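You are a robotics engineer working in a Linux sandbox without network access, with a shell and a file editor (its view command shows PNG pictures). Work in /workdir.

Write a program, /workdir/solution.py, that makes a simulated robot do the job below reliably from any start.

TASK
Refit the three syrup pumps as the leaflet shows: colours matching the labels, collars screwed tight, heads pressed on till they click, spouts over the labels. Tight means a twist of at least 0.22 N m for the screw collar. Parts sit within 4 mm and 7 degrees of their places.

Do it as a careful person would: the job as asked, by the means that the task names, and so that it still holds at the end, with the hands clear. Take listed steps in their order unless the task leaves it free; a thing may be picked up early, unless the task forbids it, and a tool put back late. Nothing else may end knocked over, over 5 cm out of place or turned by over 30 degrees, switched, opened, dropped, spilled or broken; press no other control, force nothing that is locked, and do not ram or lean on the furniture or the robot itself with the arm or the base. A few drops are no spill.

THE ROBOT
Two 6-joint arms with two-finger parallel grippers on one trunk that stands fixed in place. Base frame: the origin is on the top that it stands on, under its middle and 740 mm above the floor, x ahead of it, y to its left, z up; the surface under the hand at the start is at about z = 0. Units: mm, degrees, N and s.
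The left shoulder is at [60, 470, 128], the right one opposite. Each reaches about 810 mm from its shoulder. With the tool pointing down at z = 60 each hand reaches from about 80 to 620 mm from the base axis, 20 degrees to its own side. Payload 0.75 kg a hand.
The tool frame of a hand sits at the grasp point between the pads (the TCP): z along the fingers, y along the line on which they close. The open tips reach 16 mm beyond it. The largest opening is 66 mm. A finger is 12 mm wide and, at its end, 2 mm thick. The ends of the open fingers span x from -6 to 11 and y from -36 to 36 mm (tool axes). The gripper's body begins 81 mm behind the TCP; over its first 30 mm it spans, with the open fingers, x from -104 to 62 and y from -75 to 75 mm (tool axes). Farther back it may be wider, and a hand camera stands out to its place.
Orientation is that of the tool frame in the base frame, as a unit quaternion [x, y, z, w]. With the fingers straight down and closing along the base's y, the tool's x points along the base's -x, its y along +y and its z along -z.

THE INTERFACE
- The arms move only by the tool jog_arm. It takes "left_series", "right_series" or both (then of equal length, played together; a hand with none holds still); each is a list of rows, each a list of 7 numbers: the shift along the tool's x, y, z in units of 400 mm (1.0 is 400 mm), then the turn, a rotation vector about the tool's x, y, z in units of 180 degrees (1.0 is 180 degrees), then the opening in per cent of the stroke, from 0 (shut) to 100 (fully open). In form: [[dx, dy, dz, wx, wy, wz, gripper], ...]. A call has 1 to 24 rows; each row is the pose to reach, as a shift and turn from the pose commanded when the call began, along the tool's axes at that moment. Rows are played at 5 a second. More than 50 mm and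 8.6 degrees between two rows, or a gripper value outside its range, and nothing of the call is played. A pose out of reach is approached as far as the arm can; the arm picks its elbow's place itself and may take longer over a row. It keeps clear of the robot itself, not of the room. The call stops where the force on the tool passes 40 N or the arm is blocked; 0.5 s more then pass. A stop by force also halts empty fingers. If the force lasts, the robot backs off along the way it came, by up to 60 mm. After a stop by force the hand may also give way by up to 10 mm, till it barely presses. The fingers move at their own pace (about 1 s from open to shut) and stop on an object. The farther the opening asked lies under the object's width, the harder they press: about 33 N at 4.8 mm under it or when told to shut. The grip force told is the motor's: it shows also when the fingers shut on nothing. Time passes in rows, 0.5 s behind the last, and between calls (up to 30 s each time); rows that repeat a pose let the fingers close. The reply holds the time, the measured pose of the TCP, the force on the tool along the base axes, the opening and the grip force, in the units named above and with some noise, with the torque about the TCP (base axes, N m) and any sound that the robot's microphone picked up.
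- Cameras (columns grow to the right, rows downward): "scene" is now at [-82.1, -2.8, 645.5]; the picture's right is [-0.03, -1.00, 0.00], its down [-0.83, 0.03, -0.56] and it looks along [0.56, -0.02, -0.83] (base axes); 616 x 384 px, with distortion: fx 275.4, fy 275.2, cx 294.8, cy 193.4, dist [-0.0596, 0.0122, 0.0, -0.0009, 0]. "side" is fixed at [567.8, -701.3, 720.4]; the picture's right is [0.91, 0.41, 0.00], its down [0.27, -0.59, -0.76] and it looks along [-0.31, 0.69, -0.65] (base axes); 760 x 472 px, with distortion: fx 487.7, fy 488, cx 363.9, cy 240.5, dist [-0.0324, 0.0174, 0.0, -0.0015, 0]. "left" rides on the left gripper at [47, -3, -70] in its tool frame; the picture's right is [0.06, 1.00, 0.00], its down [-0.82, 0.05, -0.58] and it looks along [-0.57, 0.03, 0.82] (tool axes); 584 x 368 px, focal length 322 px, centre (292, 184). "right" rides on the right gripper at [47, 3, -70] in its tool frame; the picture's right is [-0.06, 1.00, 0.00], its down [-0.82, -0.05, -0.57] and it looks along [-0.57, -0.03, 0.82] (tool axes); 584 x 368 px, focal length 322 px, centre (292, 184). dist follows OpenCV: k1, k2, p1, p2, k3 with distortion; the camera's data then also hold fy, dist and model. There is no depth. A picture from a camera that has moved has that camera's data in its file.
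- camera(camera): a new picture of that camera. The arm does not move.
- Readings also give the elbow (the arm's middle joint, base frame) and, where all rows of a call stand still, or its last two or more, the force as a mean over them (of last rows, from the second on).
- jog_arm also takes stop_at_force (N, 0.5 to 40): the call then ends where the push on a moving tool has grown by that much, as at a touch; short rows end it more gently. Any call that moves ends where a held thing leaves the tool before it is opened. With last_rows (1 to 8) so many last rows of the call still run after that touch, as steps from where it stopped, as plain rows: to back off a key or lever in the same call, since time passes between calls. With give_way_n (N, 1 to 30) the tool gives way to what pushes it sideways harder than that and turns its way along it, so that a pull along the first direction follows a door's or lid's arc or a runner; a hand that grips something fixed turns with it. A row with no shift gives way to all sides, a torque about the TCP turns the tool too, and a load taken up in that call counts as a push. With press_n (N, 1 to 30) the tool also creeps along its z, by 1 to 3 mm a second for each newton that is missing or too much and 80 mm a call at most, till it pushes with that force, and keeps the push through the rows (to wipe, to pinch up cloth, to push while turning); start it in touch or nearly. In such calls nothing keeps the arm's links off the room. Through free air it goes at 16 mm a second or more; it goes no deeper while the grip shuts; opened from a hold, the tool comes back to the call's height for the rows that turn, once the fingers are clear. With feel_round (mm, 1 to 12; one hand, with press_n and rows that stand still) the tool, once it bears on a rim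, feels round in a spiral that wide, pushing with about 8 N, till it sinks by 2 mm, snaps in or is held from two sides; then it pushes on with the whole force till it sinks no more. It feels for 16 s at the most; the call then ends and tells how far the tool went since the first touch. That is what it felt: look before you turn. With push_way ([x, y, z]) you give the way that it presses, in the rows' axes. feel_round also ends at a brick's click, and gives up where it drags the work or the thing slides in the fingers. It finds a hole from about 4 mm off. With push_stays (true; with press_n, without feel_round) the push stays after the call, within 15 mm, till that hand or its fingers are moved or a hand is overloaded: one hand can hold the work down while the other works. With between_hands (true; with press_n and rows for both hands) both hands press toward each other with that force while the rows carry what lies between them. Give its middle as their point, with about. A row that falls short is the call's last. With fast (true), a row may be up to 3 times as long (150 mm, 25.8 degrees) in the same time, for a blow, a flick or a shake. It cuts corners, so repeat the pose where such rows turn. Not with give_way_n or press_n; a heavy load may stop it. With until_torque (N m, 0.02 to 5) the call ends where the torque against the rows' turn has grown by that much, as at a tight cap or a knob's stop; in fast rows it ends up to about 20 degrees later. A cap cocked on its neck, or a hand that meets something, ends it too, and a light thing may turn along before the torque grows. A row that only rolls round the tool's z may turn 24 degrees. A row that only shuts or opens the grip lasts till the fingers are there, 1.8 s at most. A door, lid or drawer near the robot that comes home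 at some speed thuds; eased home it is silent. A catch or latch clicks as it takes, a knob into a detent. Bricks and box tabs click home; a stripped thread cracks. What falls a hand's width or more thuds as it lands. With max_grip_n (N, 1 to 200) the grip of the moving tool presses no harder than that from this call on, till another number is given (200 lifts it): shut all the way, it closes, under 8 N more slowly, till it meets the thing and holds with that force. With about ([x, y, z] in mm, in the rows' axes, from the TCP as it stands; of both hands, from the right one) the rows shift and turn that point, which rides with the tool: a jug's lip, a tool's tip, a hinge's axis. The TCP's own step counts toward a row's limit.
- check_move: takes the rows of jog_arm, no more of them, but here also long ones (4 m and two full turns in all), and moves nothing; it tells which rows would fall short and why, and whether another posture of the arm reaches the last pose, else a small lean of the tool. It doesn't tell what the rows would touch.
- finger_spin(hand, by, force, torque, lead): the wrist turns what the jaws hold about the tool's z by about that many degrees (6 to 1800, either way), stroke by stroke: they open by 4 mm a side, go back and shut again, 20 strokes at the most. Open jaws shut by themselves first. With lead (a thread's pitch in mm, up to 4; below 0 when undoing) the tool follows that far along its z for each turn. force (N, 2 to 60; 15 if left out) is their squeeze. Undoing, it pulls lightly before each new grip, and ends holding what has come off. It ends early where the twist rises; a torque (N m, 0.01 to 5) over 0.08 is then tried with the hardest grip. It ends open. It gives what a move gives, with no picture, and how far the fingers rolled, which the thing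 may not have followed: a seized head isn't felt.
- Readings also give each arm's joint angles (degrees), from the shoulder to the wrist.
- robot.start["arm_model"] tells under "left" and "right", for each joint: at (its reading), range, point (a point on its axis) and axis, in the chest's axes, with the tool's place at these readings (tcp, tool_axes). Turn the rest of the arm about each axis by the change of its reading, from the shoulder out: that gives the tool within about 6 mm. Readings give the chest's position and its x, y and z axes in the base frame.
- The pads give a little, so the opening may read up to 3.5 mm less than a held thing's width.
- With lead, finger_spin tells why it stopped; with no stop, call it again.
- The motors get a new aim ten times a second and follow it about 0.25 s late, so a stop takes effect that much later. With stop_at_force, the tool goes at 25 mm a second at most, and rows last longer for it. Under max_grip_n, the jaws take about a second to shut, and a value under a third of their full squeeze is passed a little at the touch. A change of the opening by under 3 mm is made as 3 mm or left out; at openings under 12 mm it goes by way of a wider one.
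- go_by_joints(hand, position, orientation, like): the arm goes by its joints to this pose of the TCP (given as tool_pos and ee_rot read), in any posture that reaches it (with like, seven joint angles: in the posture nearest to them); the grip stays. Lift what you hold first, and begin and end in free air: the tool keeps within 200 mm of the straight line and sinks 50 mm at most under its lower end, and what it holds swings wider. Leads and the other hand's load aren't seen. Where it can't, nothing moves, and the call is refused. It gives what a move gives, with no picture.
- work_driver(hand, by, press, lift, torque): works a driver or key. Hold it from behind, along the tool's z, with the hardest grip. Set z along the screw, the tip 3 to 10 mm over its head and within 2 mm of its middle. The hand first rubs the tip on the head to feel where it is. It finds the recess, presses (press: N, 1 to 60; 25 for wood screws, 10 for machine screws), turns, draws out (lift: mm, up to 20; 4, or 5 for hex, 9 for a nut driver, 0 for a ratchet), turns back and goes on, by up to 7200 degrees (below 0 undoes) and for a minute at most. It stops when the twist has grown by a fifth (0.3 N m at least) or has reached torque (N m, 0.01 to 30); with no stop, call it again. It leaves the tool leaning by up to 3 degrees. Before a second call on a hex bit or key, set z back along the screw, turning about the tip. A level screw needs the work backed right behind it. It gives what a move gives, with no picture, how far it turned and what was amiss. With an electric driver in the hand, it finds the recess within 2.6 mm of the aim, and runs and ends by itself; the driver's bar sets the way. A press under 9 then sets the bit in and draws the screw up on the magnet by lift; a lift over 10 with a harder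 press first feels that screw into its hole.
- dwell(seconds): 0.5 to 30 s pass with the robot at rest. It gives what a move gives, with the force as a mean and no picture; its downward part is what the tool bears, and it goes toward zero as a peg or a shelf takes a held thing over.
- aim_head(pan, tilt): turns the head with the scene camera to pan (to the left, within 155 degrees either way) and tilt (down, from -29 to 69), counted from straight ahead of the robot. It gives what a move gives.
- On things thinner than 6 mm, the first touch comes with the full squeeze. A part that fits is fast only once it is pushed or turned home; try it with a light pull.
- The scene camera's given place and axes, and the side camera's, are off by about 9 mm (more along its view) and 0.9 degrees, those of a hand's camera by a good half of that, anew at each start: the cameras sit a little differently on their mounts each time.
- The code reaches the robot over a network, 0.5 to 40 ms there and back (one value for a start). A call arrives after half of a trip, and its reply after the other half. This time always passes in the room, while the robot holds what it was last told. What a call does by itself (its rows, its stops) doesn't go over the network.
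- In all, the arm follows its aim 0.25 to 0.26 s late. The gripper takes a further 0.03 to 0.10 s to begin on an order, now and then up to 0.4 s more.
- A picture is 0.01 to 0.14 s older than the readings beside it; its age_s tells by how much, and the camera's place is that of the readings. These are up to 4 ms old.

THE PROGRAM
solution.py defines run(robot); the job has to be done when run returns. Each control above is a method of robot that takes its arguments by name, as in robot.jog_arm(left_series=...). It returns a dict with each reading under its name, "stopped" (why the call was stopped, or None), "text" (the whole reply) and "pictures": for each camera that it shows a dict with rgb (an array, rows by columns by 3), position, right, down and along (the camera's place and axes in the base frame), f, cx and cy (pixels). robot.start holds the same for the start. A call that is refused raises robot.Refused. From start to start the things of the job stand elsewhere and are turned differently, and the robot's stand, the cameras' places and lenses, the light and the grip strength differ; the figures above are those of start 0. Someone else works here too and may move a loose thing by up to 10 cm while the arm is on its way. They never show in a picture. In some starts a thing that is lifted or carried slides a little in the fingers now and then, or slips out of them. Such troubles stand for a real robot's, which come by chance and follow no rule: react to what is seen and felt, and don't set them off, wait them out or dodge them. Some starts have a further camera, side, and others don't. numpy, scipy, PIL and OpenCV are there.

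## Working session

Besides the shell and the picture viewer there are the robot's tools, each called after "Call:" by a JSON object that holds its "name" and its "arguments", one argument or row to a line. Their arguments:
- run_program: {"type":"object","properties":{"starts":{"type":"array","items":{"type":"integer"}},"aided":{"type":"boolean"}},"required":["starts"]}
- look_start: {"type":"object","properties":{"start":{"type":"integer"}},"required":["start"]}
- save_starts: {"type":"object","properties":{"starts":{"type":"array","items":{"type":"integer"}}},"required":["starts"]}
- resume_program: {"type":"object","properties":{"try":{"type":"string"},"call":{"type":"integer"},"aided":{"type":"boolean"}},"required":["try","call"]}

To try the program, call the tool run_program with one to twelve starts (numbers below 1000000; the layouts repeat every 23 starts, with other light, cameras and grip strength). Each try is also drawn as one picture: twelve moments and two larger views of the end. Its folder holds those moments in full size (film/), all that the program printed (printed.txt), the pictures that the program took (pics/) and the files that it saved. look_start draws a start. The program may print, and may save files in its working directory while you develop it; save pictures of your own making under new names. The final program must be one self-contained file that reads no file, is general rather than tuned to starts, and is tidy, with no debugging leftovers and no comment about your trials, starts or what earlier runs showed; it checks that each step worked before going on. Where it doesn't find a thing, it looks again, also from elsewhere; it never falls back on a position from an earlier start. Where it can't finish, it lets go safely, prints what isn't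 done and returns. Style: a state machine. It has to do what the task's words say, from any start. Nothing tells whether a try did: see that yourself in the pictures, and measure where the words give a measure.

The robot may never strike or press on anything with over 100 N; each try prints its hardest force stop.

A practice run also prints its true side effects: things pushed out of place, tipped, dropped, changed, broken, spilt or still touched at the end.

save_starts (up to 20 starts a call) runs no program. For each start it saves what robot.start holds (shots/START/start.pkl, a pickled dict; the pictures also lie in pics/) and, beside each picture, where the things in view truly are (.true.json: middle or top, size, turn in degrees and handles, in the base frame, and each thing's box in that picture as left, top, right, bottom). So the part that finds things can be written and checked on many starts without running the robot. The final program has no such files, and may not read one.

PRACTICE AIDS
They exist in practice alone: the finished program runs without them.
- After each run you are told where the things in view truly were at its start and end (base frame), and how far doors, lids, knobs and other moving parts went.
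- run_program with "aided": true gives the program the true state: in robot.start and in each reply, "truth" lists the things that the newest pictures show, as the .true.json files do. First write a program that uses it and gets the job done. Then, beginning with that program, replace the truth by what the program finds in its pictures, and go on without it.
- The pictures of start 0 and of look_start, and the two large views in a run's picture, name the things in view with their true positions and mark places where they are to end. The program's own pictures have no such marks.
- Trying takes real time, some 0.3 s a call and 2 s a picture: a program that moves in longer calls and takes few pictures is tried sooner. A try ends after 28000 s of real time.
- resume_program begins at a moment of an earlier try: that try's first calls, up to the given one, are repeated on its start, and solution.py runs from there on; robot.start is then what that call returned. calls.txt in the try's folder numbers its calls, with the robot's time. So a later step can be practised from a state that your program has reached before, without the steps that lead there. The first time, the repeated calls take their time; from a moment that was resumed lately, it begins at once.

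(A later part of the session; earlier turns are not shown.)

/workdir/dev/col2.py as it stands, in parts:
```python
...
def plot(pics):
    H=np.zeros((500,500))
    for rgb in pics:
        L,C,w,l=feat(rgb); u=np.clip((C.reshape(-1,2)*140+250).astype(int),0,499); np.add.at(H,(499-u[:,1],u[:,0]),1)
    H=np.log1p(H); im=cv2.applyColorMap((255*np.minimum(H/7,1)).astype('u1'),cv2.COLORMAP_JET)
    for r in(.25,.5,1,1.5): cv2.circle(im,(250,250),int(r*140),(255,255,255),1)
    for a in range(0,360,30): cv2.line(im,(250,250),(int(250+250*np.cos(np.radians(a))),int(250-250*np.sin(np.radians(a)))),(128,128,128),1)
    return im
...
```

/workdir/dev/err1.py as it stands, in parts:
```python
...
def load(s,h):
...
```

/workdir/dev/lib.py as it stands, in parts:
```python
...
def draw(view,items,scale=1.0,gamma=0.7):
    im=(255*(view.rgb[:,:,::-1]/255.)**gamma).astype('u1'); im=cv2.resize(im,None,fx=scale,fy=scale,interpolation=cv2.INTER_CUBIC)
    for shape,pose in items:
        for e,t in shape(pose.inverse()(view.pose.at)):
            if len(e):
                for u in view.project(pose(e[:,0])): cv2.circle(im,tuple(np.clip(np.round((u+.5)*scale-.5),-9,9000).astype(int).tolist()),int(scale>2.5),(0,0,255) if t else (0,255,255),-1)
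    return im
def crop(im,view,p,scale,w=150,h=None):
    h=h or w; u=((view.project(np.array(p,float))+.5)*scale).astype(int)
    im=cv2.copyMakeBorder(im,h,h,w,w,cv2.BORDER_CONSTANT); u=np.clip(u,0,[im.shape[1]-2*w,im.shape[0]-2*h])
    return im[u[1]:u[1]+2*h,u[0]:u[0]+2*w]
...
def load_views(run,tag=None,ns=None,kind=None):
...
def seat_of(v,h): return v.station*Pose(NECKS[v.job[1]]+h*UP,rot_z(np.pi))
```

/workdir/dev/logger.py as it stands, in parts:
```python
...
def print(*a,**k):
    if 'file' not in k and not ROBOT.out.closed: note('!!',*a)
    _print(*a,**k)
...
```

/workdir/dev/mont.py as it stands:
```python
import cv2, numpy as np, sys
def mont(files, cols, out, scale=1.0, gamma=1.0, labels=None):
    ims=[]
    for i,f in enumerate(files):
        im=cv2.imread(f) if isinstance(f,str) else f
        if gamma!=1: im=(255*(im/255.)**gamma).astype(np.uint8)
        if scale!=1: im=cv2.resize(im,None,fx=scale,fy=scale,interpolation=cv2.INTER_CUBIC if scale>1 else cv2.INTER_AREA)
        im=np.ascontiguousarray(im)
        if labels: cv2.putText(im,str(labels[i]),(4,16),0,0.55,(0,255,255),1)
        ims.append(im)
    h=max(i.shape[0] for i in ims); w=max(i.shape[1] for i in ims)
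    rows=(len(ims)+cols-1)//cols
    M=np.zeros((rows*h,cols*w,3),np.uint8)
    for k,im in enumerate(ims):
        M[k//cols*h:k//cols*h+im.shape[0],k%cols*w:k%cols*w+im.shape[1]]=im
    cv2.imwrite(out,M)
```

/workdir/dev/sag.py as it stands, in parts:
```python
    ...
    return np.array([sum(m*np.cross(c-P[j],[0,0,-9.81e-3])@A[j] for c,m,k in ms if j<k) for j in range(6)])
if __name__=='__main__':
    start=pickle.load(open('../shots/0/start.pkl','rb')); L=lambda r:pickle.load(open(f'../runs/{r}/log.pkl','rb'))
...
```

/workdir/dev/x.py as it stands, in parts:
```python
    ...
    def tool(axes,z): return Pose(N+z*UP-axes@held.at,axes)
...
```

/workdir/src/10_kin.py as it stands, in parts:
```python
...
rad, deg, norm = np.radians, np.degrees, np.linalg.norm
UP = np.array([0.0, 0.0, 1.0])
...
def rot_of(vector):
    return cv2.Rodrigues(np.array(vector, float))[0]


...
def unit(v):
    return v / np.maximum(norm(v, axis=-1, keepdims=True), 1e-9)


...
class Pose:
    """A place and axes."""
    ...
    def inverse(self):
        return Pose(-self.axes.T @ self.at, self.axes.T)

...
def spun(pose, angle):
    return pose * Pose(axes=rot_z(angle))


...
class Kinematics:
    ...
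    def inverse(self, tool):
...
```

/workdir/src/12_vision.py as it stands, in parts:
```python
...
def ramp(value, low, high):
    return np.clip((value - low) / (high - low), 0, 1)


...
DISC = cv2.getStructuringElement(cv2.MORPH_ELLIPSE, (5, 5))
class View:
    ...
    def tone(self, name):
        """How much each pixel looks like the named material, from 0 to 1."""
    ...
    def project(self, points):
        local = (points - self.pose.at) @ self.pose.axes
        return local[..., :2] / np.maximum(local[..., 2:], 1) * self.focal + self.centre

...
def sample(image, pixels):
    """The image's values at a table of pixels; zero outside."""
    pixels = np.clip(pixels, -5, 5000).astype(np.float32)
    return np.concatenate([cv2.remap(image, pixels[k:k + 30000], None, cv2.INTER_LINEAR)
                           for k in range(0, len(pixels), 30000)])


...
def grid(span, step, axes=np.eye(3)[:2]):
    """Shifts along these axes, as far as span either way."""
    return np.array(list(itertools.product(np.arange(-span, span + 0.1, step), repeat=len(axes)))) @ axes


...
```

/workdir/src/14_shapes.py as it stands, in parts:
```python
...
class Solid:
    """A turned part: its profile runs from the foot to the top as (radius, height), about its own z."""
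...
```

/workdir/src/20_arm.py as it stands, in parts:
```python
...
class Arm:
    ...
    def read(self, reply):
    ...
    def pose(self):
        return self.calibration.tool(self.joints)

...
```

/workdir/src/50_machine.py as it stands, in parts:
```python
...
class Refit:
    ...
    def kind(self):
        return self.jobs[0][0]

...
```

View /workdir/pics/a.png

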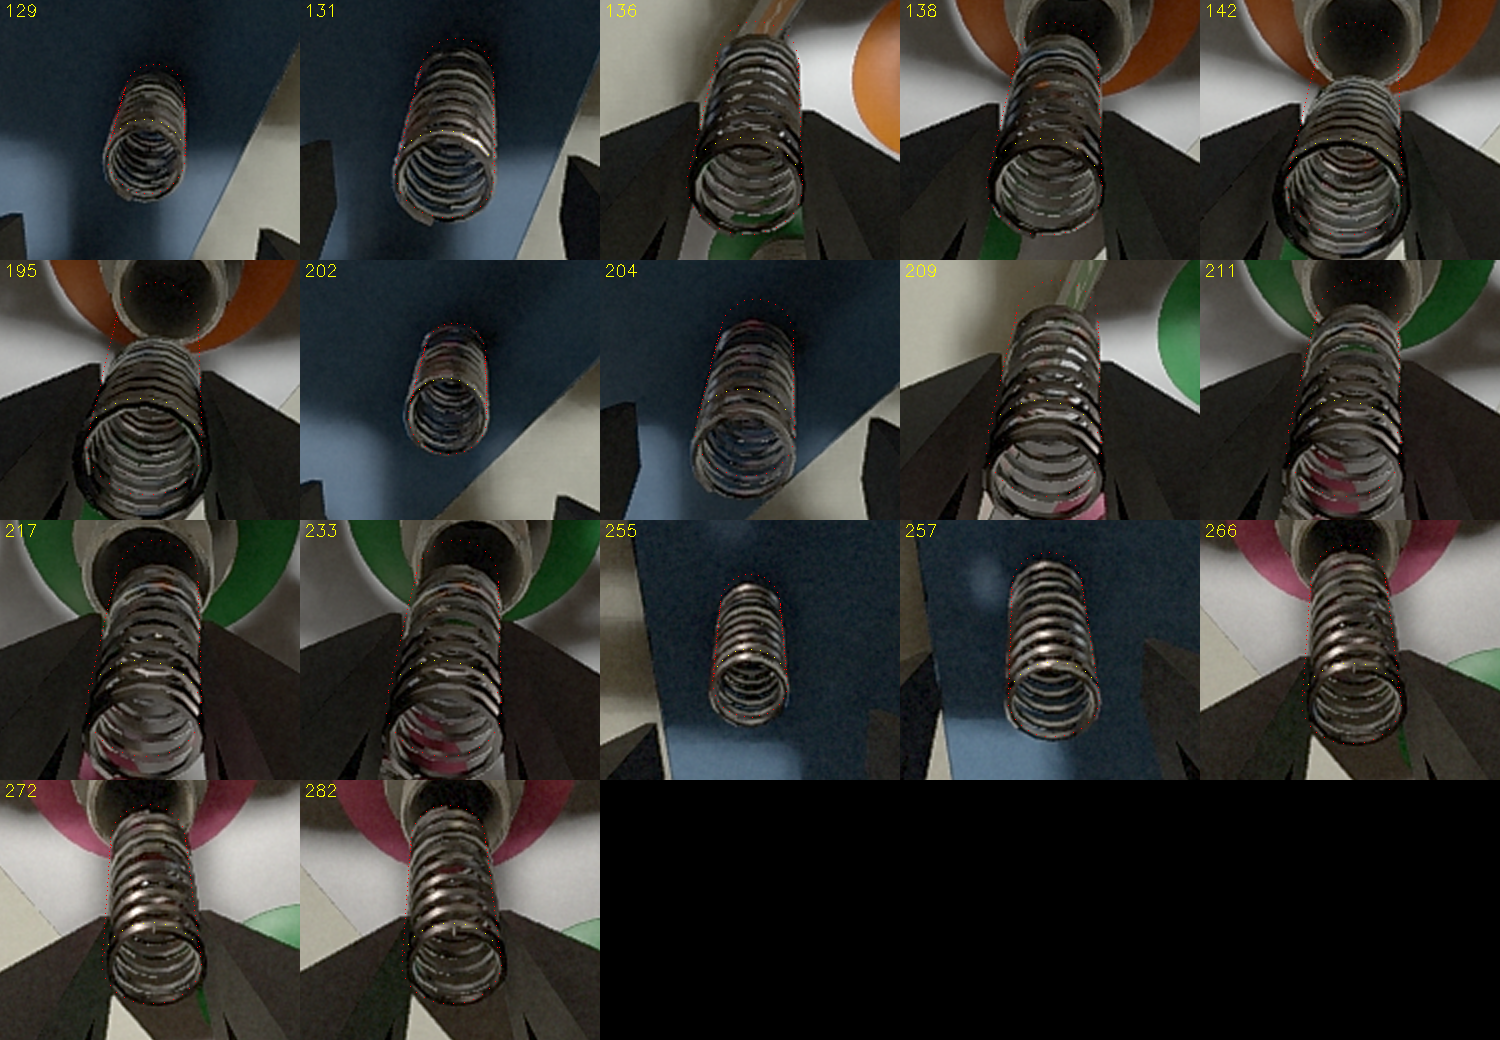

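```bash
cd /workdir/dev && cat > a2.py <<'E'
from lib import *
vs=load_views(sys.argv[1],'check')
ims=[]
for v in vs:
    p=seat_of(v,v.kind.seat)
    ims.append(crop(draw(v,[(v.kind.seated,p)],1.5),v,p([0,0,v.kind.shape.height*.8]),1.5,125,125))
mont(ims,6,'/workdir/pics/a.png',labels=[v.n for v in vs])
E
python3 a2.py 18
```

```text
(no output)
```

View /workdir/pics/a.png

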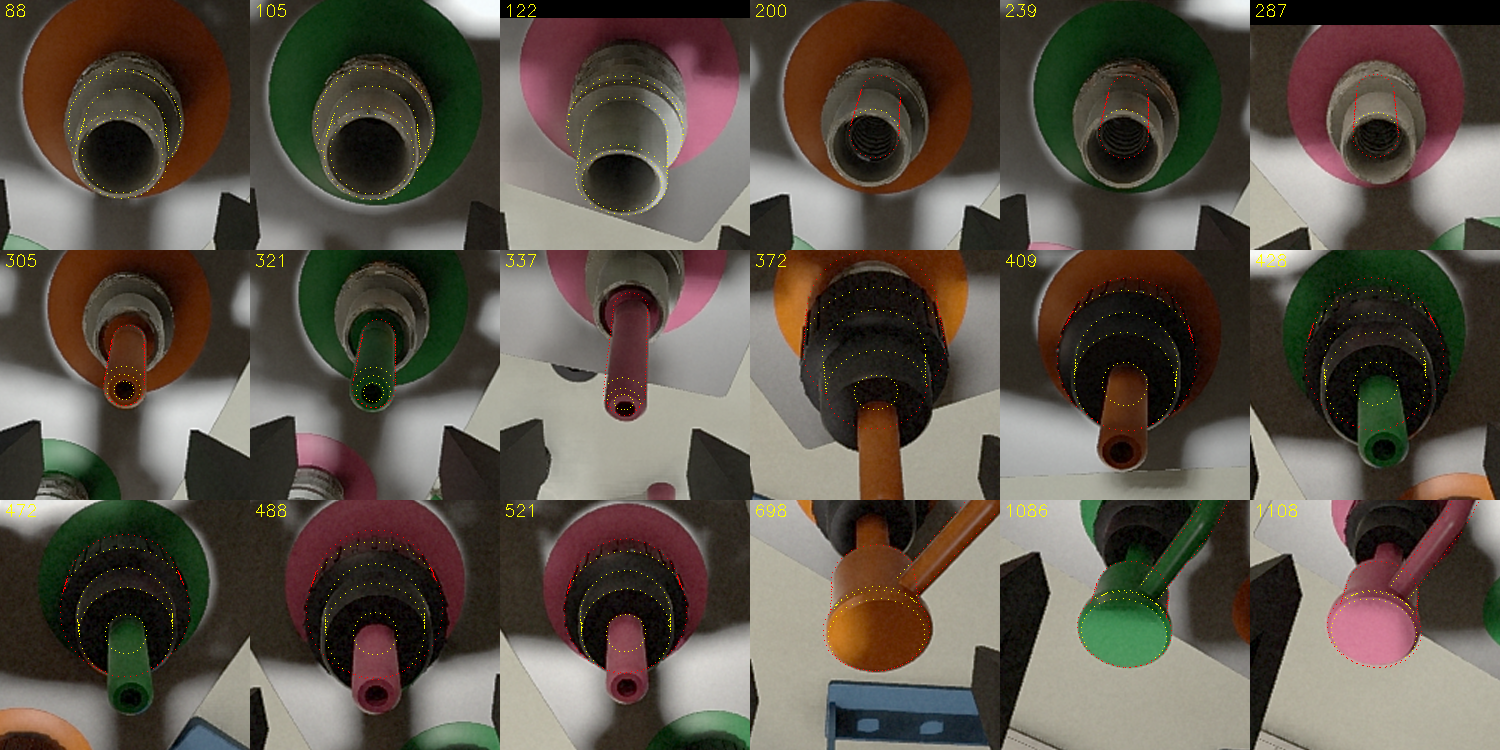

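```bash
cd /workdir/dev && cat > a3.py <<'E'
from lib import *
def grain(view,blur=0.0):
    gx,gy=(cv2.Sobel(view.shade,-1,*d)/8 for d in((1,0),(0,1)))
    g=((gx+1j*gy)**2).sum(2); e=(gx**2+gy**2).sum(2)
    f=g/(e+NF*np.median(e)+1e-5)
    f=np.dstack([f.real,f.imag]).astype(np.float32)*view.clear[...,None]
    return cv2.GaussianBlur(f,(0,0),blur) if blur else f
NF=4
def oscore(view,F,shape,pose,shifts):
    edges=np.vstack([e for e,_ in shape(pose.inverse()(view.pose.at))])
    p=pose(edges[:,0]); at=view.project(p); t=unit(view.project(p+0.1*edges[:,1]@pose.axes.T)-at); n2=-(t[:,0]+1j*t[:,1])**2
    px=view.project(p+shifts[:,None]); f=sample(F,px); c=sample(view.clear,px)
    return (f[...,0]*n2.real+f[...,1]*n2.imag).sum(1)/np.maximum(c.sum(1),0.6*len(edges))
if __name__=='__main__':
  import matplotlib; matplotlib.use('Agg'); import matplotlib.pyplot as P
  vs=load_views(18,'check'); fig,ax=P.subplots(3,6,figsize=(16,8))
  for v,a in zip(vs,ax.ravel()):
    p=seat_of(v,v.kind.seat); z=np.arange(-20,25,.5)
    for b in(0,1):
        a.plot(z,oscore(v,grain(v,b),v.kind.seated,p,z[:,None]*UP))
    a.set_title(f'{v.n} {v.kind.name}'); a.set_ylim(-.2,.8); a.grid()
  P.tight_layout(); P.savefig('/workdir/pics/a.png',dpi=80)
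E
python3 a3.py
```

```text
Traceback (most recent call last):
  File "/workdir/dev/a3.py", line 15, in <module>
    import matplotlib; matplotlib.use('Agg'); import matplotlib.pyplot as P
    ^^^^^^^^^^^^^^^^^
ModuleNotFoundError: No module named 'matplotlib'
```

View /workdir/pics/a.png

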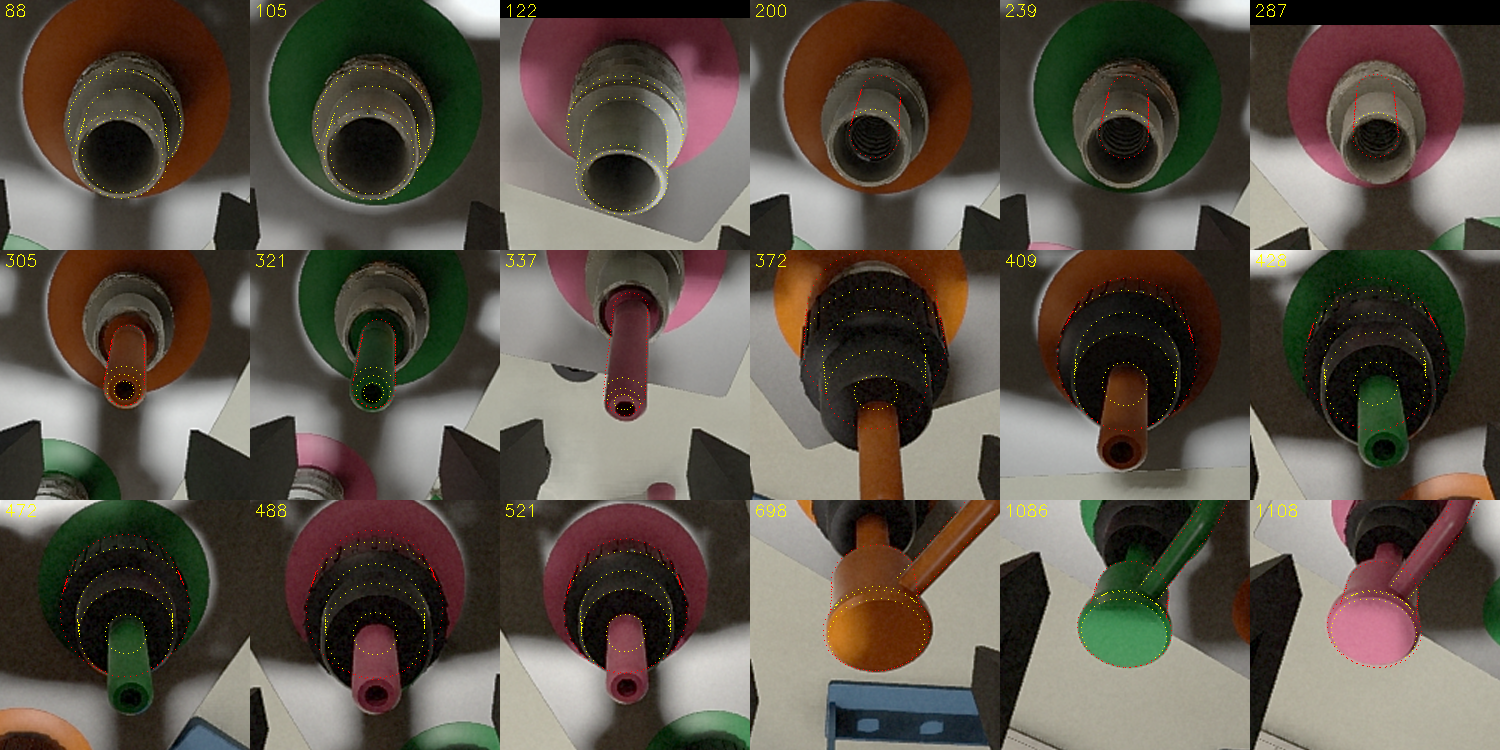

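```bash
cd /workdir/dev && cat >> lib.py <<'E'
def plot(x,ys,lo,hi,title='',w=250,h=160,xt=5,yt=.2):
    im=np.full((h,w,3),255,'u1'); X=lambda v:((v-x[0])/(x[-1]-x[0])*(w-1)).astype(int); Y=lambda v:((hi-np.array(v))/(hi-lo)*(h-1)).astype(int)
    for t in np.arange(np.ceil(x[0]/xt)*xt,x[-1],xt): im[:,X(t)]=120 if abs(t)<1e-6 else 225
    for t in np.arange(np.ceil(lo/yt)*yt,hi,yt): im[min(Y(t),h-1)]=120 if abs(t)<1e-6 else 225
    for y,c in zip(ys,[(200,0,0),(0,0,220),(0,150,0),(0,150,200),(150,0,150)]*9): cv2.polylines(im,[np.c_[X(x),Y(y)].astype(np.int32)],False,c)
    cv2.putText(im,title,(3,13),0,.45,(0,0,0)); im[-1]=im[:,-1]=0
    return im
E
python3 - <<'E'
s=open('a3.py').read()
s=s[:s.index("if __name__")]+'''if __name__=='__main__':
  vs=load_views(18,'check'); ims=[]
  for v in vs:
    p=seat_of(v,v.kind.seat); z=np.arange(-20,25,.5)
    ims.append(plot(z,[oscore(v,grain(v,b),v.kind.seated,p,z[:,None]*UP) for b in(0,1)],-.2,.8,f'{v.n} {v.kind.name}'))
  mont(ims,6,'/workdir/pics/a.png')
'''
open('a3.py','w').write(s)
E
python3 a3.py
```

```text
(no output)
```

View /workdir/pics/a.png

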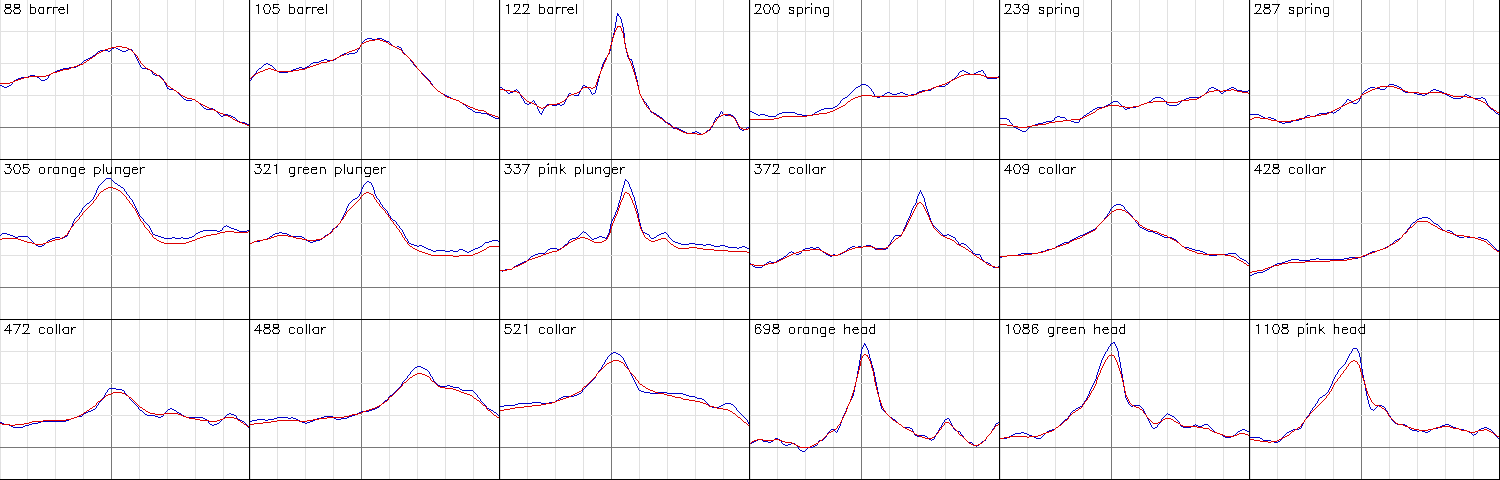

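```bash
cd /workdir/dev && cat > a4.py <<'E'
from lib import *
from a3 import oscore
def grain(view,nf=4,hp=3,k=5):
    sh=view.shade-cv2.GaussianBlur(view.shade,(0,0),hp) if hp else view.shade
    gx,gy=(cv2.Sobel(sh,-1,*d)/8 for d in((1,0),(0,1)))
    g=((gx+1j*gy)**2).sum(2); e=(gx**2+gy**2).sum(2)
    f=g/(cv2.dilate(e,cv2.getStructuringElement(cv2.MORPH_ELLIPSE,(k,k)))+nf*np.median(e)+1e-6)
    return np.dstack([f.real,f.imag]).astype(np.float32)*view.clear[...,None]
if __name__=='__main__':
  vs=load_views(18,'check'); ims=[]
  for v in vs:
    p=seat_of(v,v.kind.seat); z=np.arange(-20,25,.5)
    ims.append(plot(z,[oscore(v,grain(v,*b),v.kind.seated,p,z[:,None]*UP) for b in((4,3,5),(4,0,5),(2,3,3))],-.2,.8,f'{v.n} {v.kind.name}'))
  mont(ims,6,'/workdir/pics/a.png')
E
python3 a4.py
cat > a5.py <<'E'
from lib import *
from a3 import oscore
from a4 import grain
SP=Solid([(7,0.3),(7,39.6)],'wire',[5.8])
def held(v,shape,F):
    kind=v.kind; pose=v.tool*v.held; y=v.tool.axes[:,1]; z=pose.axes[:,2]; x=unit(np.cross(y,z)); pivot=pose(kind.grip*UP)
    shifts=np.array(list(itertools.product(np.arange(-4,4.1,.4),(-.4,0,.4),np.arange(-14,14.1,.7))))@np.array([x,np.cross(z,x),z]); best=(-1,)
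    for t in np.arange(-10,10.1,1):
        R=rot_of(y*rad(t)); p=Pose(pivot+R@(pose.at-pivot),R@pose.axes); s=oscore(v,F,shape,p,shifts); k=np.argmax(s)
        best=max(best,(s[k],t,Pose(p.at+shifts[k],p.axes)),key=lambda b:b[0])
    return best,(best[2].at-pose.at)@np.array([x,y,z]).T
if __name__=='__main__':
  vs=load_views(18,'carry insert',kind='spring'); ims=[]
  for v in vs:
    t0=time.time(); (s,t,p),d=held(v,SP,grain(v)); print(v.n,'%.2f'%s,t,d,'%.1f'%(time.time()-t0))
    ims.append(crop(draw(v,[(SP,p)],2),v,p([0,0,25]),2,110,130))
  mont(ims,7,'/workdir/pics/b.png',labels=[v.n for v in vs])
E
python3 a5.py
```

```text
136 0.36 -10.0 [2.36 0.41 6.09] 0.5
138 0.35 -5.0 [1.19 0.4  2.22] 0.5
142 0.28 -10.0 [4.36 0.41 4.69] 0.6
147 0.24 10.0 [-4.36 -0.41 -6.51] 0.5
153 0.28 -10.0 [3.96 0.42 9.59] 0.5
159 0.25 -10.0 [4.36 0.41 6.79] 0.5
164 0.25 -10.0 [3.96 0.41 8.89] 0.5
172 0.33 -10.0 [4.36 0.41 6.79] 0.5
174 0.25 -10.0 [ 7.56 -0.4   1.19] 0.5
179 0.25 -10.0 [5.96 0.4  1.89] 0.5
183 0.26 -10.0 [3.56 0.42 9.59] 0.5
189 0.26 -10.0 [ 6.76 -0.39  5.39] 0.5
195 0.25 8.0 [-3.65  0.38 -8.79] 0.5
209 0.37 -2.0 [2.32 0.4  4.22] 0.5
211 0.33 -9.0 [ 4.21 -0.39  8.09] 0.5
217 0.35 -8.0 [3.65 0.41 7.31] 0.5
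222 0.33 -8.0 [ 5.25  0.4  -2.49] 0.5
228 0.35 -4.0 [1.83 0.01 6.38] 0.5
233 0.34 -4.0 [3.03 0.4  2.88] 0.4
264 0.38 -10.0 [2.76 0.41 5.39] 0.4
266 0.35 -10.0 [2.76 0.41 5.39] 0.4
272 0.30 -2.0 [-0.48  0.41  2.82] 0.4
277 0.35 -10.0 [2.76 0.41 5.39] 0.4
282 0.34 -10.0 [2.76 0.41 6.09] 0.4
```

View /workdir/pics/a.png

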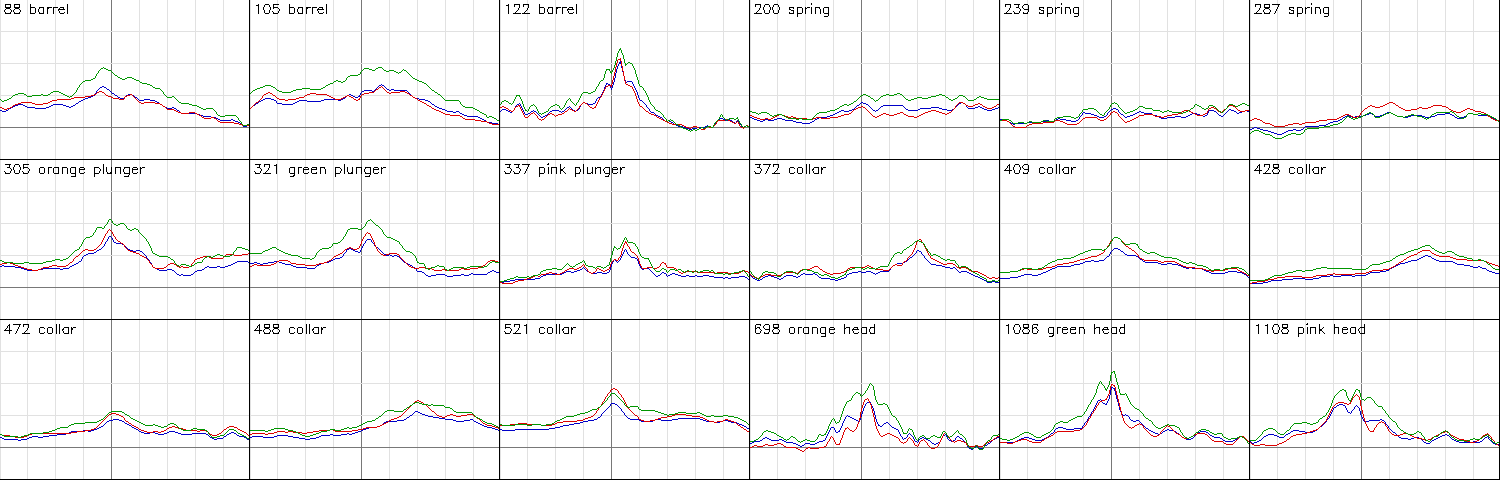

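View /workdir/pics/b.png

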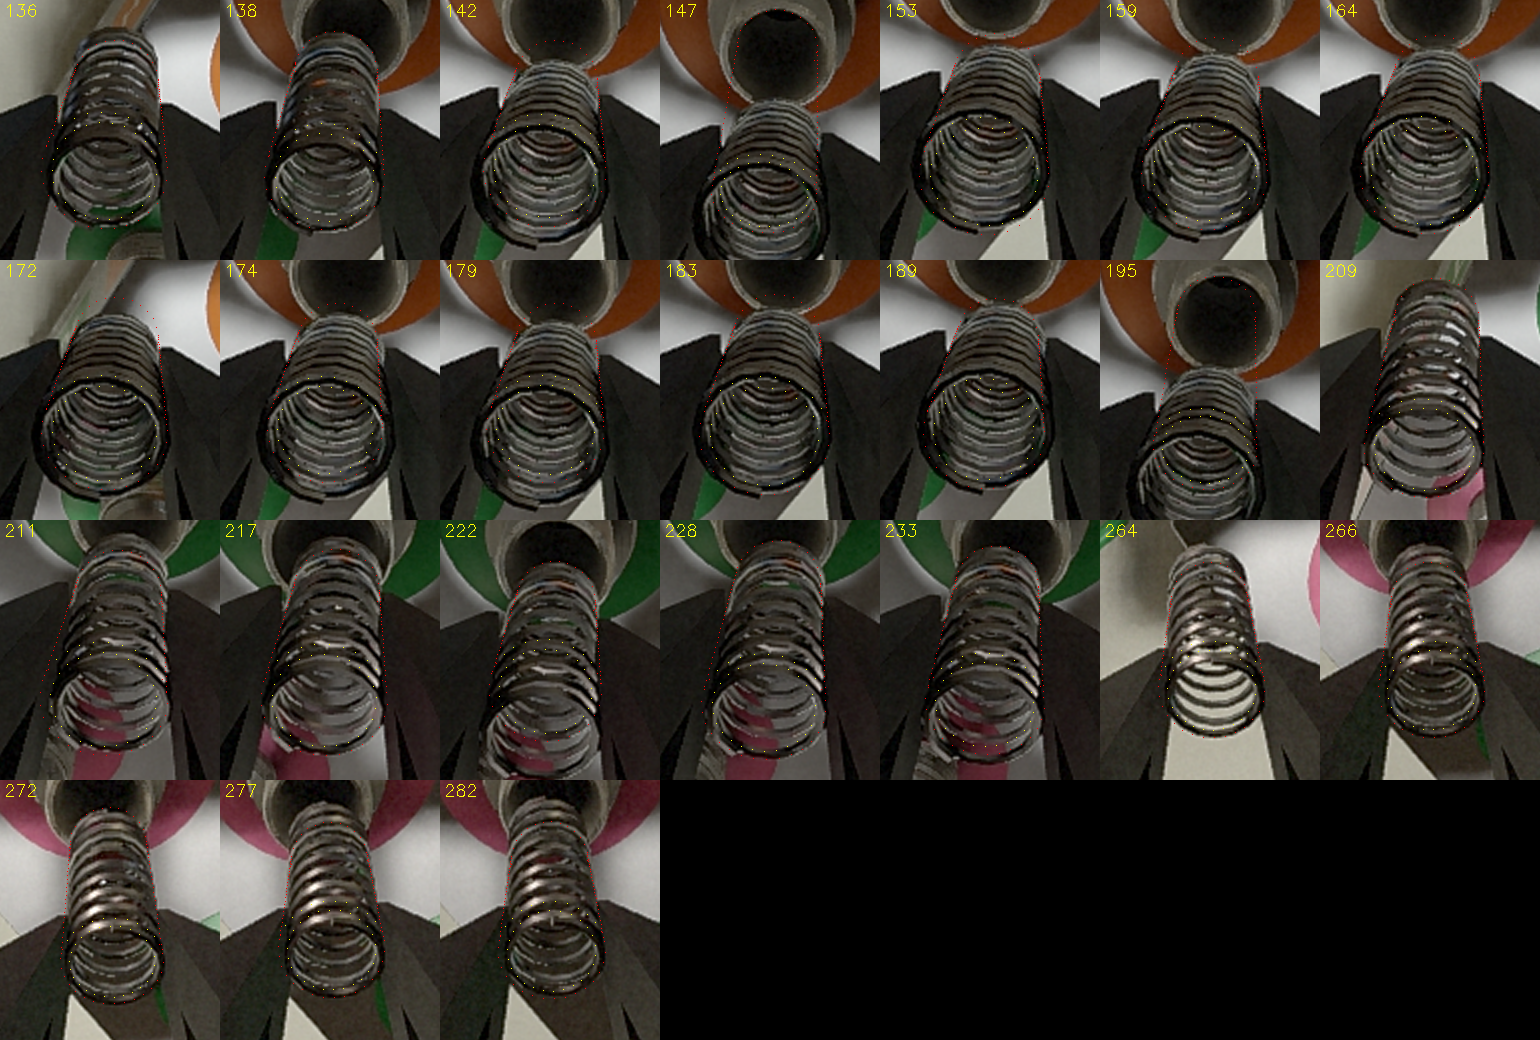

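```bash
cd /workdir/dev && cat > a6.py <<'E'
from lib import *
vs=load_views(18,ns=[264,209,172,257])
ims=[]
for v in vs:
    p=v.tool*v.held if v.held else v.thing
    ims.append(crop(draw(v,[],5,0.6),v,p([0,0,27]),5,200,340))
mont(ims,4,'/workdir/pics/a.png',labels=[v.n for v in vs])
E
python3 a6.py; python3 -c "
import json;d=json.load(open('/workdir/shots/0/pics/000_scene.true.json'))
for t in (d if isinstance(d,list) else d.get('things',d)):
    if 'spring' in str(t): print(t)" | head -3
```

```text
{'name': 'pump spring', 'centre': [133.0, 227.0, 33.0], 'size': [15.0, 14.0, 40.0], 'yaw': -97.0, 'tilt': 0, 'foot_top_z': [13.0, 53.0], 'box': [181, 266, 193, 278]}
{'name': 'pump spring', 'centre': [126.0, 167.0, 33.0], 'size': [15.0, 14.0, 40.0], 'yaw': -97.0, 'tilt': 0, 'foot_top_z': [13.0, 53.0], 'box': [207, 268, 219, 280]}
{'name': 'pump spring', 'centre': [119.0, 108.0, 33.0], 'size': [15.0, 14.0, 40.0], 'yaw': -97.0, 'tilt': 0, 'foot_top_z': [13.0, 53.0], 'box': [234, 271, 244, 283]}
```

View /workdir/pics/a.png

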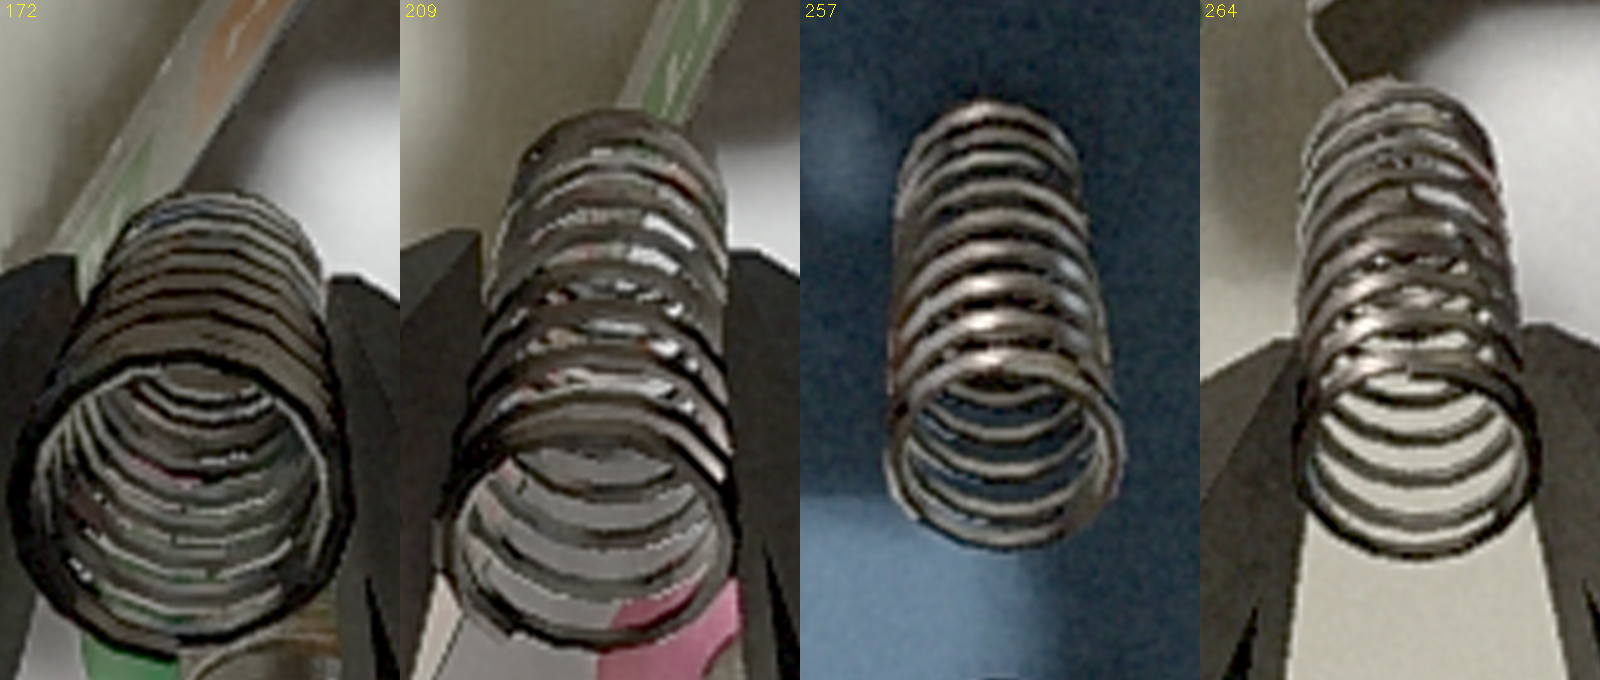

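```bash
cd /workdir/dev && cat > a7.py <<'E'
from lib import *
from a3 import oscore
import a3,a4
from scipy.optimize import minimize
class Coil:
    def __init__(s,R=6.6,w=.7,N=9,e=1.0,p0=1.5,hand=1,H=40):
        t=np.arange(0,N+1e-6,1/20); z=np.interp(t,[0,e,N-e,N],[w,w+p0*e,H-w-p0*e,H-w]); a=hand*2*np.pi*t
        s.c=np.c_[R*np.cos(a),R*np.sin(a),z]; s.t=unit(np.gradient(s.c,axis=0)); s.w=w
        tt=np.arange(0,N+1e-6,1/80); s.d=np.c_[R*np.cos(hand*2*np.pi*tt),R*np.sin(hand*2*np.pi*tt),np.interp(tt,t,z)]
    def __call__(s,eye):
        o=unit(np.cross(s.t,s.c-eye)); E=np.vstack([np.stack([s.c+k*s.w*o,s.t,k*o],1) for k in(1,-1)])
        r=E[:,0]-eye; L=norm(r,axis=1); d=s.d-eye; along=(r/L[:,None])@d.T
        hid=((np.sum(d*d,1)-along**2<s.w**2)&(along<L[:,None]-1.5)).any(1)
        return [(E[~hid],None)]
def search(v,shape,F,p0,xs=3,zs=4,ts=(0,),ph=range(0,360,20),ys=.6,st=.3):
    y=v.tool.axes[:,1]; z=p0.axes[:,2]; x=unit(np.cross(y,z)); ray=unit(p0(30*UP)-v.pose.at); up=unit(np.cross(y,ray))
    shifts=np.array(list(itertools.product(np.arange(-xs,xs+.01,st),np.arange(-ys,ys+.01,st),np.arange(-zs,zs+.1,1.5))))@np.array([up,np.cross(ray,up),ray]); best=(-1,)
    pivot=p0(32*UP)
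    for t in ts:
      for a in ph:
        R=rot_of(y*rad(t)); p=spun(Pose(pivot+R@(p0.at-pivot),R@p0.axes),rad(a)); s=oscore(v,F,shape,p,shifts); k=np.argmax(s)
        best=max(best,(s[k],t,a,Pose(p.at+shifts[k],p.axes)),key=lambda b:b[0])
    return best
if __name__=='__main__':
  vs=load_views(18,ns=[257,264,131,204]); Fs=[a4.grain(v,4,0,5) for v in vs]
  for N,hand,e in itertools.product((8,9,10),(1,-1),(1.0,)):
    sh=Coil(N=N,hand=hand,e=e); print(N,hand,e,[('%.2f'%b[0],b[2]) for v,F in zip(vs,Fs) for b in [search(v,sh,F,v.tool*v.held if v.held else v.thing,ys=1.2,zs=4.5)]],flush=True)
E
time python3 a7.py
```

```text
8 1 1.0 [('0.31', 160), ('0.27', 280), ('0.28', 80), ('0.28', 200)]
8 -1 1.0 [('0.31', 0), ('0.27', 320), ('0.27', 300), ('0.29', 40)]
9 1 1.0 [('0.32', 120), ('0.27', 100), ('0.30', 320), ('0.30', 80)]
9 -1 1.0 [('0.31', 340), ('0.26', 260), ('0.29', 60), ('0.30', 260)]
10 1 1.0 [('0.33', 340), ('0.27', 60), ('0.32', 240), ('0.33', 240)]
10 -1 1.0 [('0.36', 340), ('0.27', 320), ('0.31', 20), ('0.31', 300)]
real	0m9.538s
user	0m17.010s
sys	0m1.438s
```

```bash
cd /workdir/dev && cat > a8.py <<'E'
from lib import *
import a3
SP=Solid([(7.3,1),(7.3,39)],'wire')
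vs=load_views(18,'approach carry insert',kind='spring'); vs=[v for v in vs if v.n in(129,131,136,138,142,172,202,204,209,211,244,255,257,264,266,272)]
ims=[]
for v in vs[:16]:
    p=v.tool*v.held if v.held else v.thing
    im=draw(v,[],2); t=cv2.resize(v.tone('wire'),None,fx=2,fy=2)
    ims.append(np.vstack([crop(im,v,p([0,0,25]),2,95,130),crop(np.dstack([t*255]*3).astype('u1'),v,p([0,0,25]),2,95,130)]))
mont(ims,8,'/workdir/pics/a.png',labels=[v.n for v in vs])
E
python3 a8.py
```

```text
(no output)
```

View /workdir/pics/a.png

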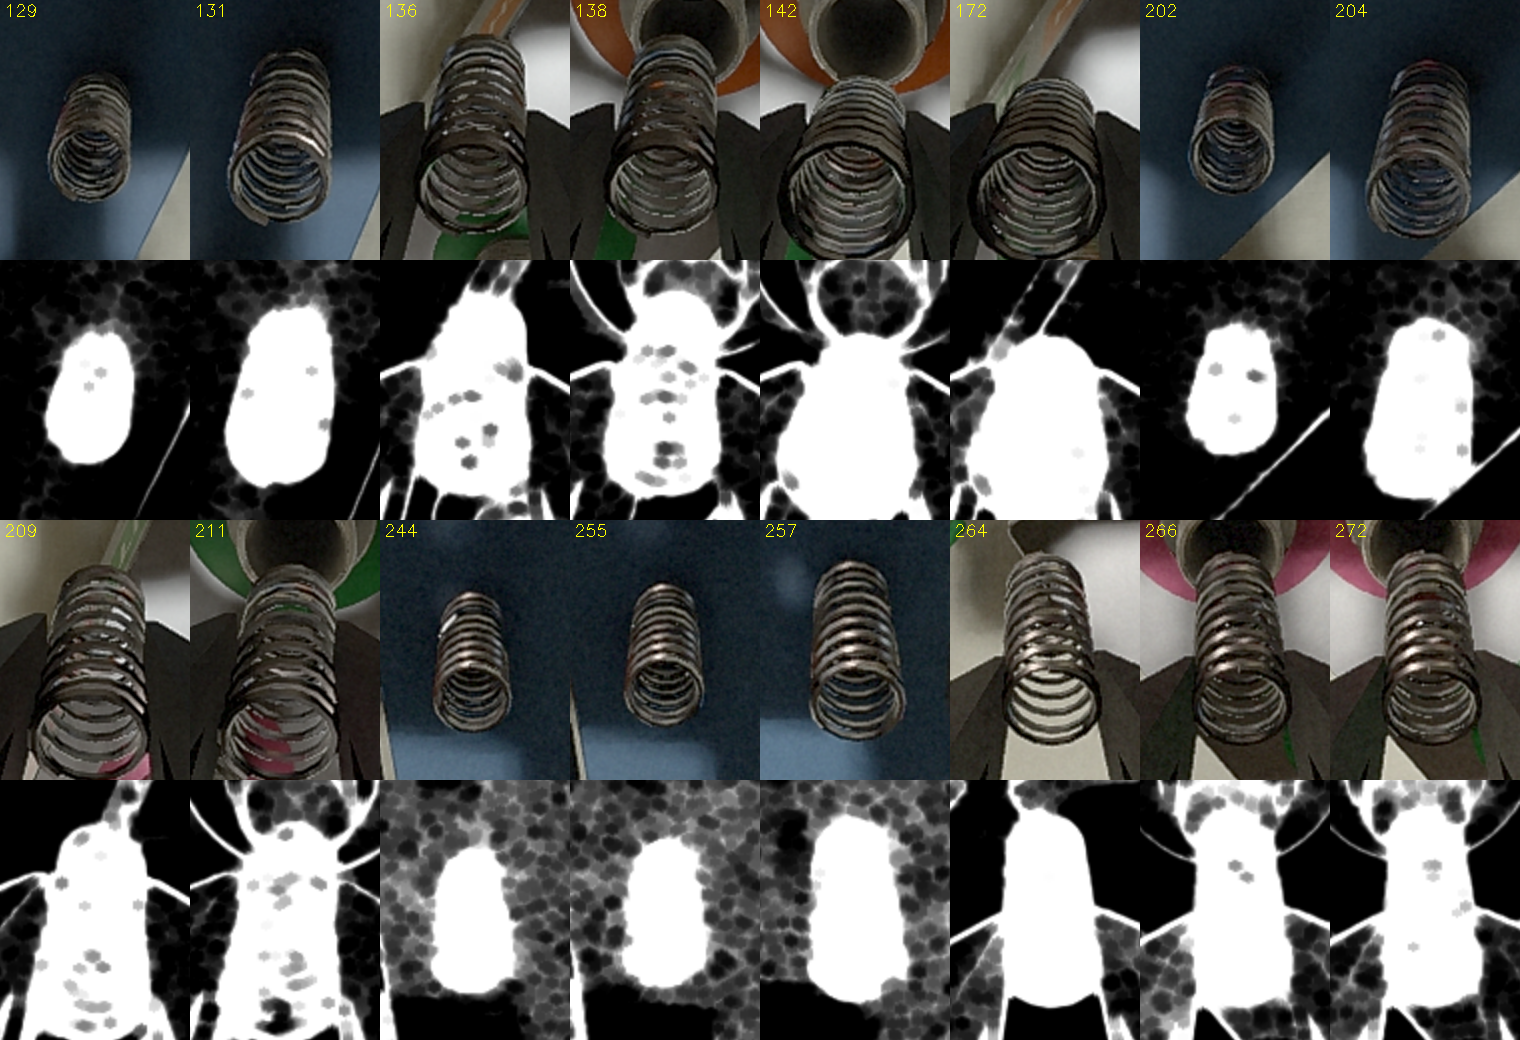

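```bash
cd /workdir/dev && cat > a8.py <<'E'
from lib import *
def grain(self,nf=6):
    gx, gy = (cv2.Sobel(self.shade, -1, *way) for way in ((1, 0), (0, 1)))
    energy = (gx ** 2 + gy ** 2).sum(2)
    bands = np.searchsorted(np.quantile(self.light, (0.1, 0.3, 0.5, 0.7)), self.light)
    noise = np.array([np.median(energy[bands == k]) for k in range(5)])[bands]
    g = ((gx + 1j * gy) ** 2).sum(2) / (energy + nf * noise + 1e-3)
    return np.dstack([g.real, g.imag]).astype(np.float32)
def wire(v):
    g=grain(v,10); m=norm(cv2.GaussianBlur(g,(0,0),1.3),axis=2)
    m=cv2.morphologyEx(ramp(m,.12,.4).astype('f4'),cv2.MORPH_CLOSE,DISC)
    return cv2.dilate(cv2.erode(m,DISC,iterations=3),DISC,iterations=2)
if __name__=='__main__':
  vs=load_views(18,'approach carry insert',kind='spring'); vs=[v for v in vs if v.n in(129,131,136,138,142,172,202,204,209,211,244,255,257,264,266,272)]
  ims=[]
  for v in vs[:16]:
    p=v.tool*v.held if v.held else v.thing
    im=draw(v,[],2); t=cv2.resize(wire(v),None,fx=2,fy=2)
    cs,_=cv2.findContours((t>.5).astype('u1'),cv2.RETR_LIST,cv2.CHAIN_APPROX_NONE); cv2.drawContours(im,cs,-1,(0,0,255))
    ims.append(np.vstack([crop(im,v,p([0,0,25]),2,95,130),crop(np.dstack([t*255]*3).astype('u1'),v,p([0,0,25]),2,95,130)]))
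  mont(ims,8,'/workdir/pics/a.png',labels=[v.n for v in vs])
E
python3 a8.py
```

```text
(no output)
```

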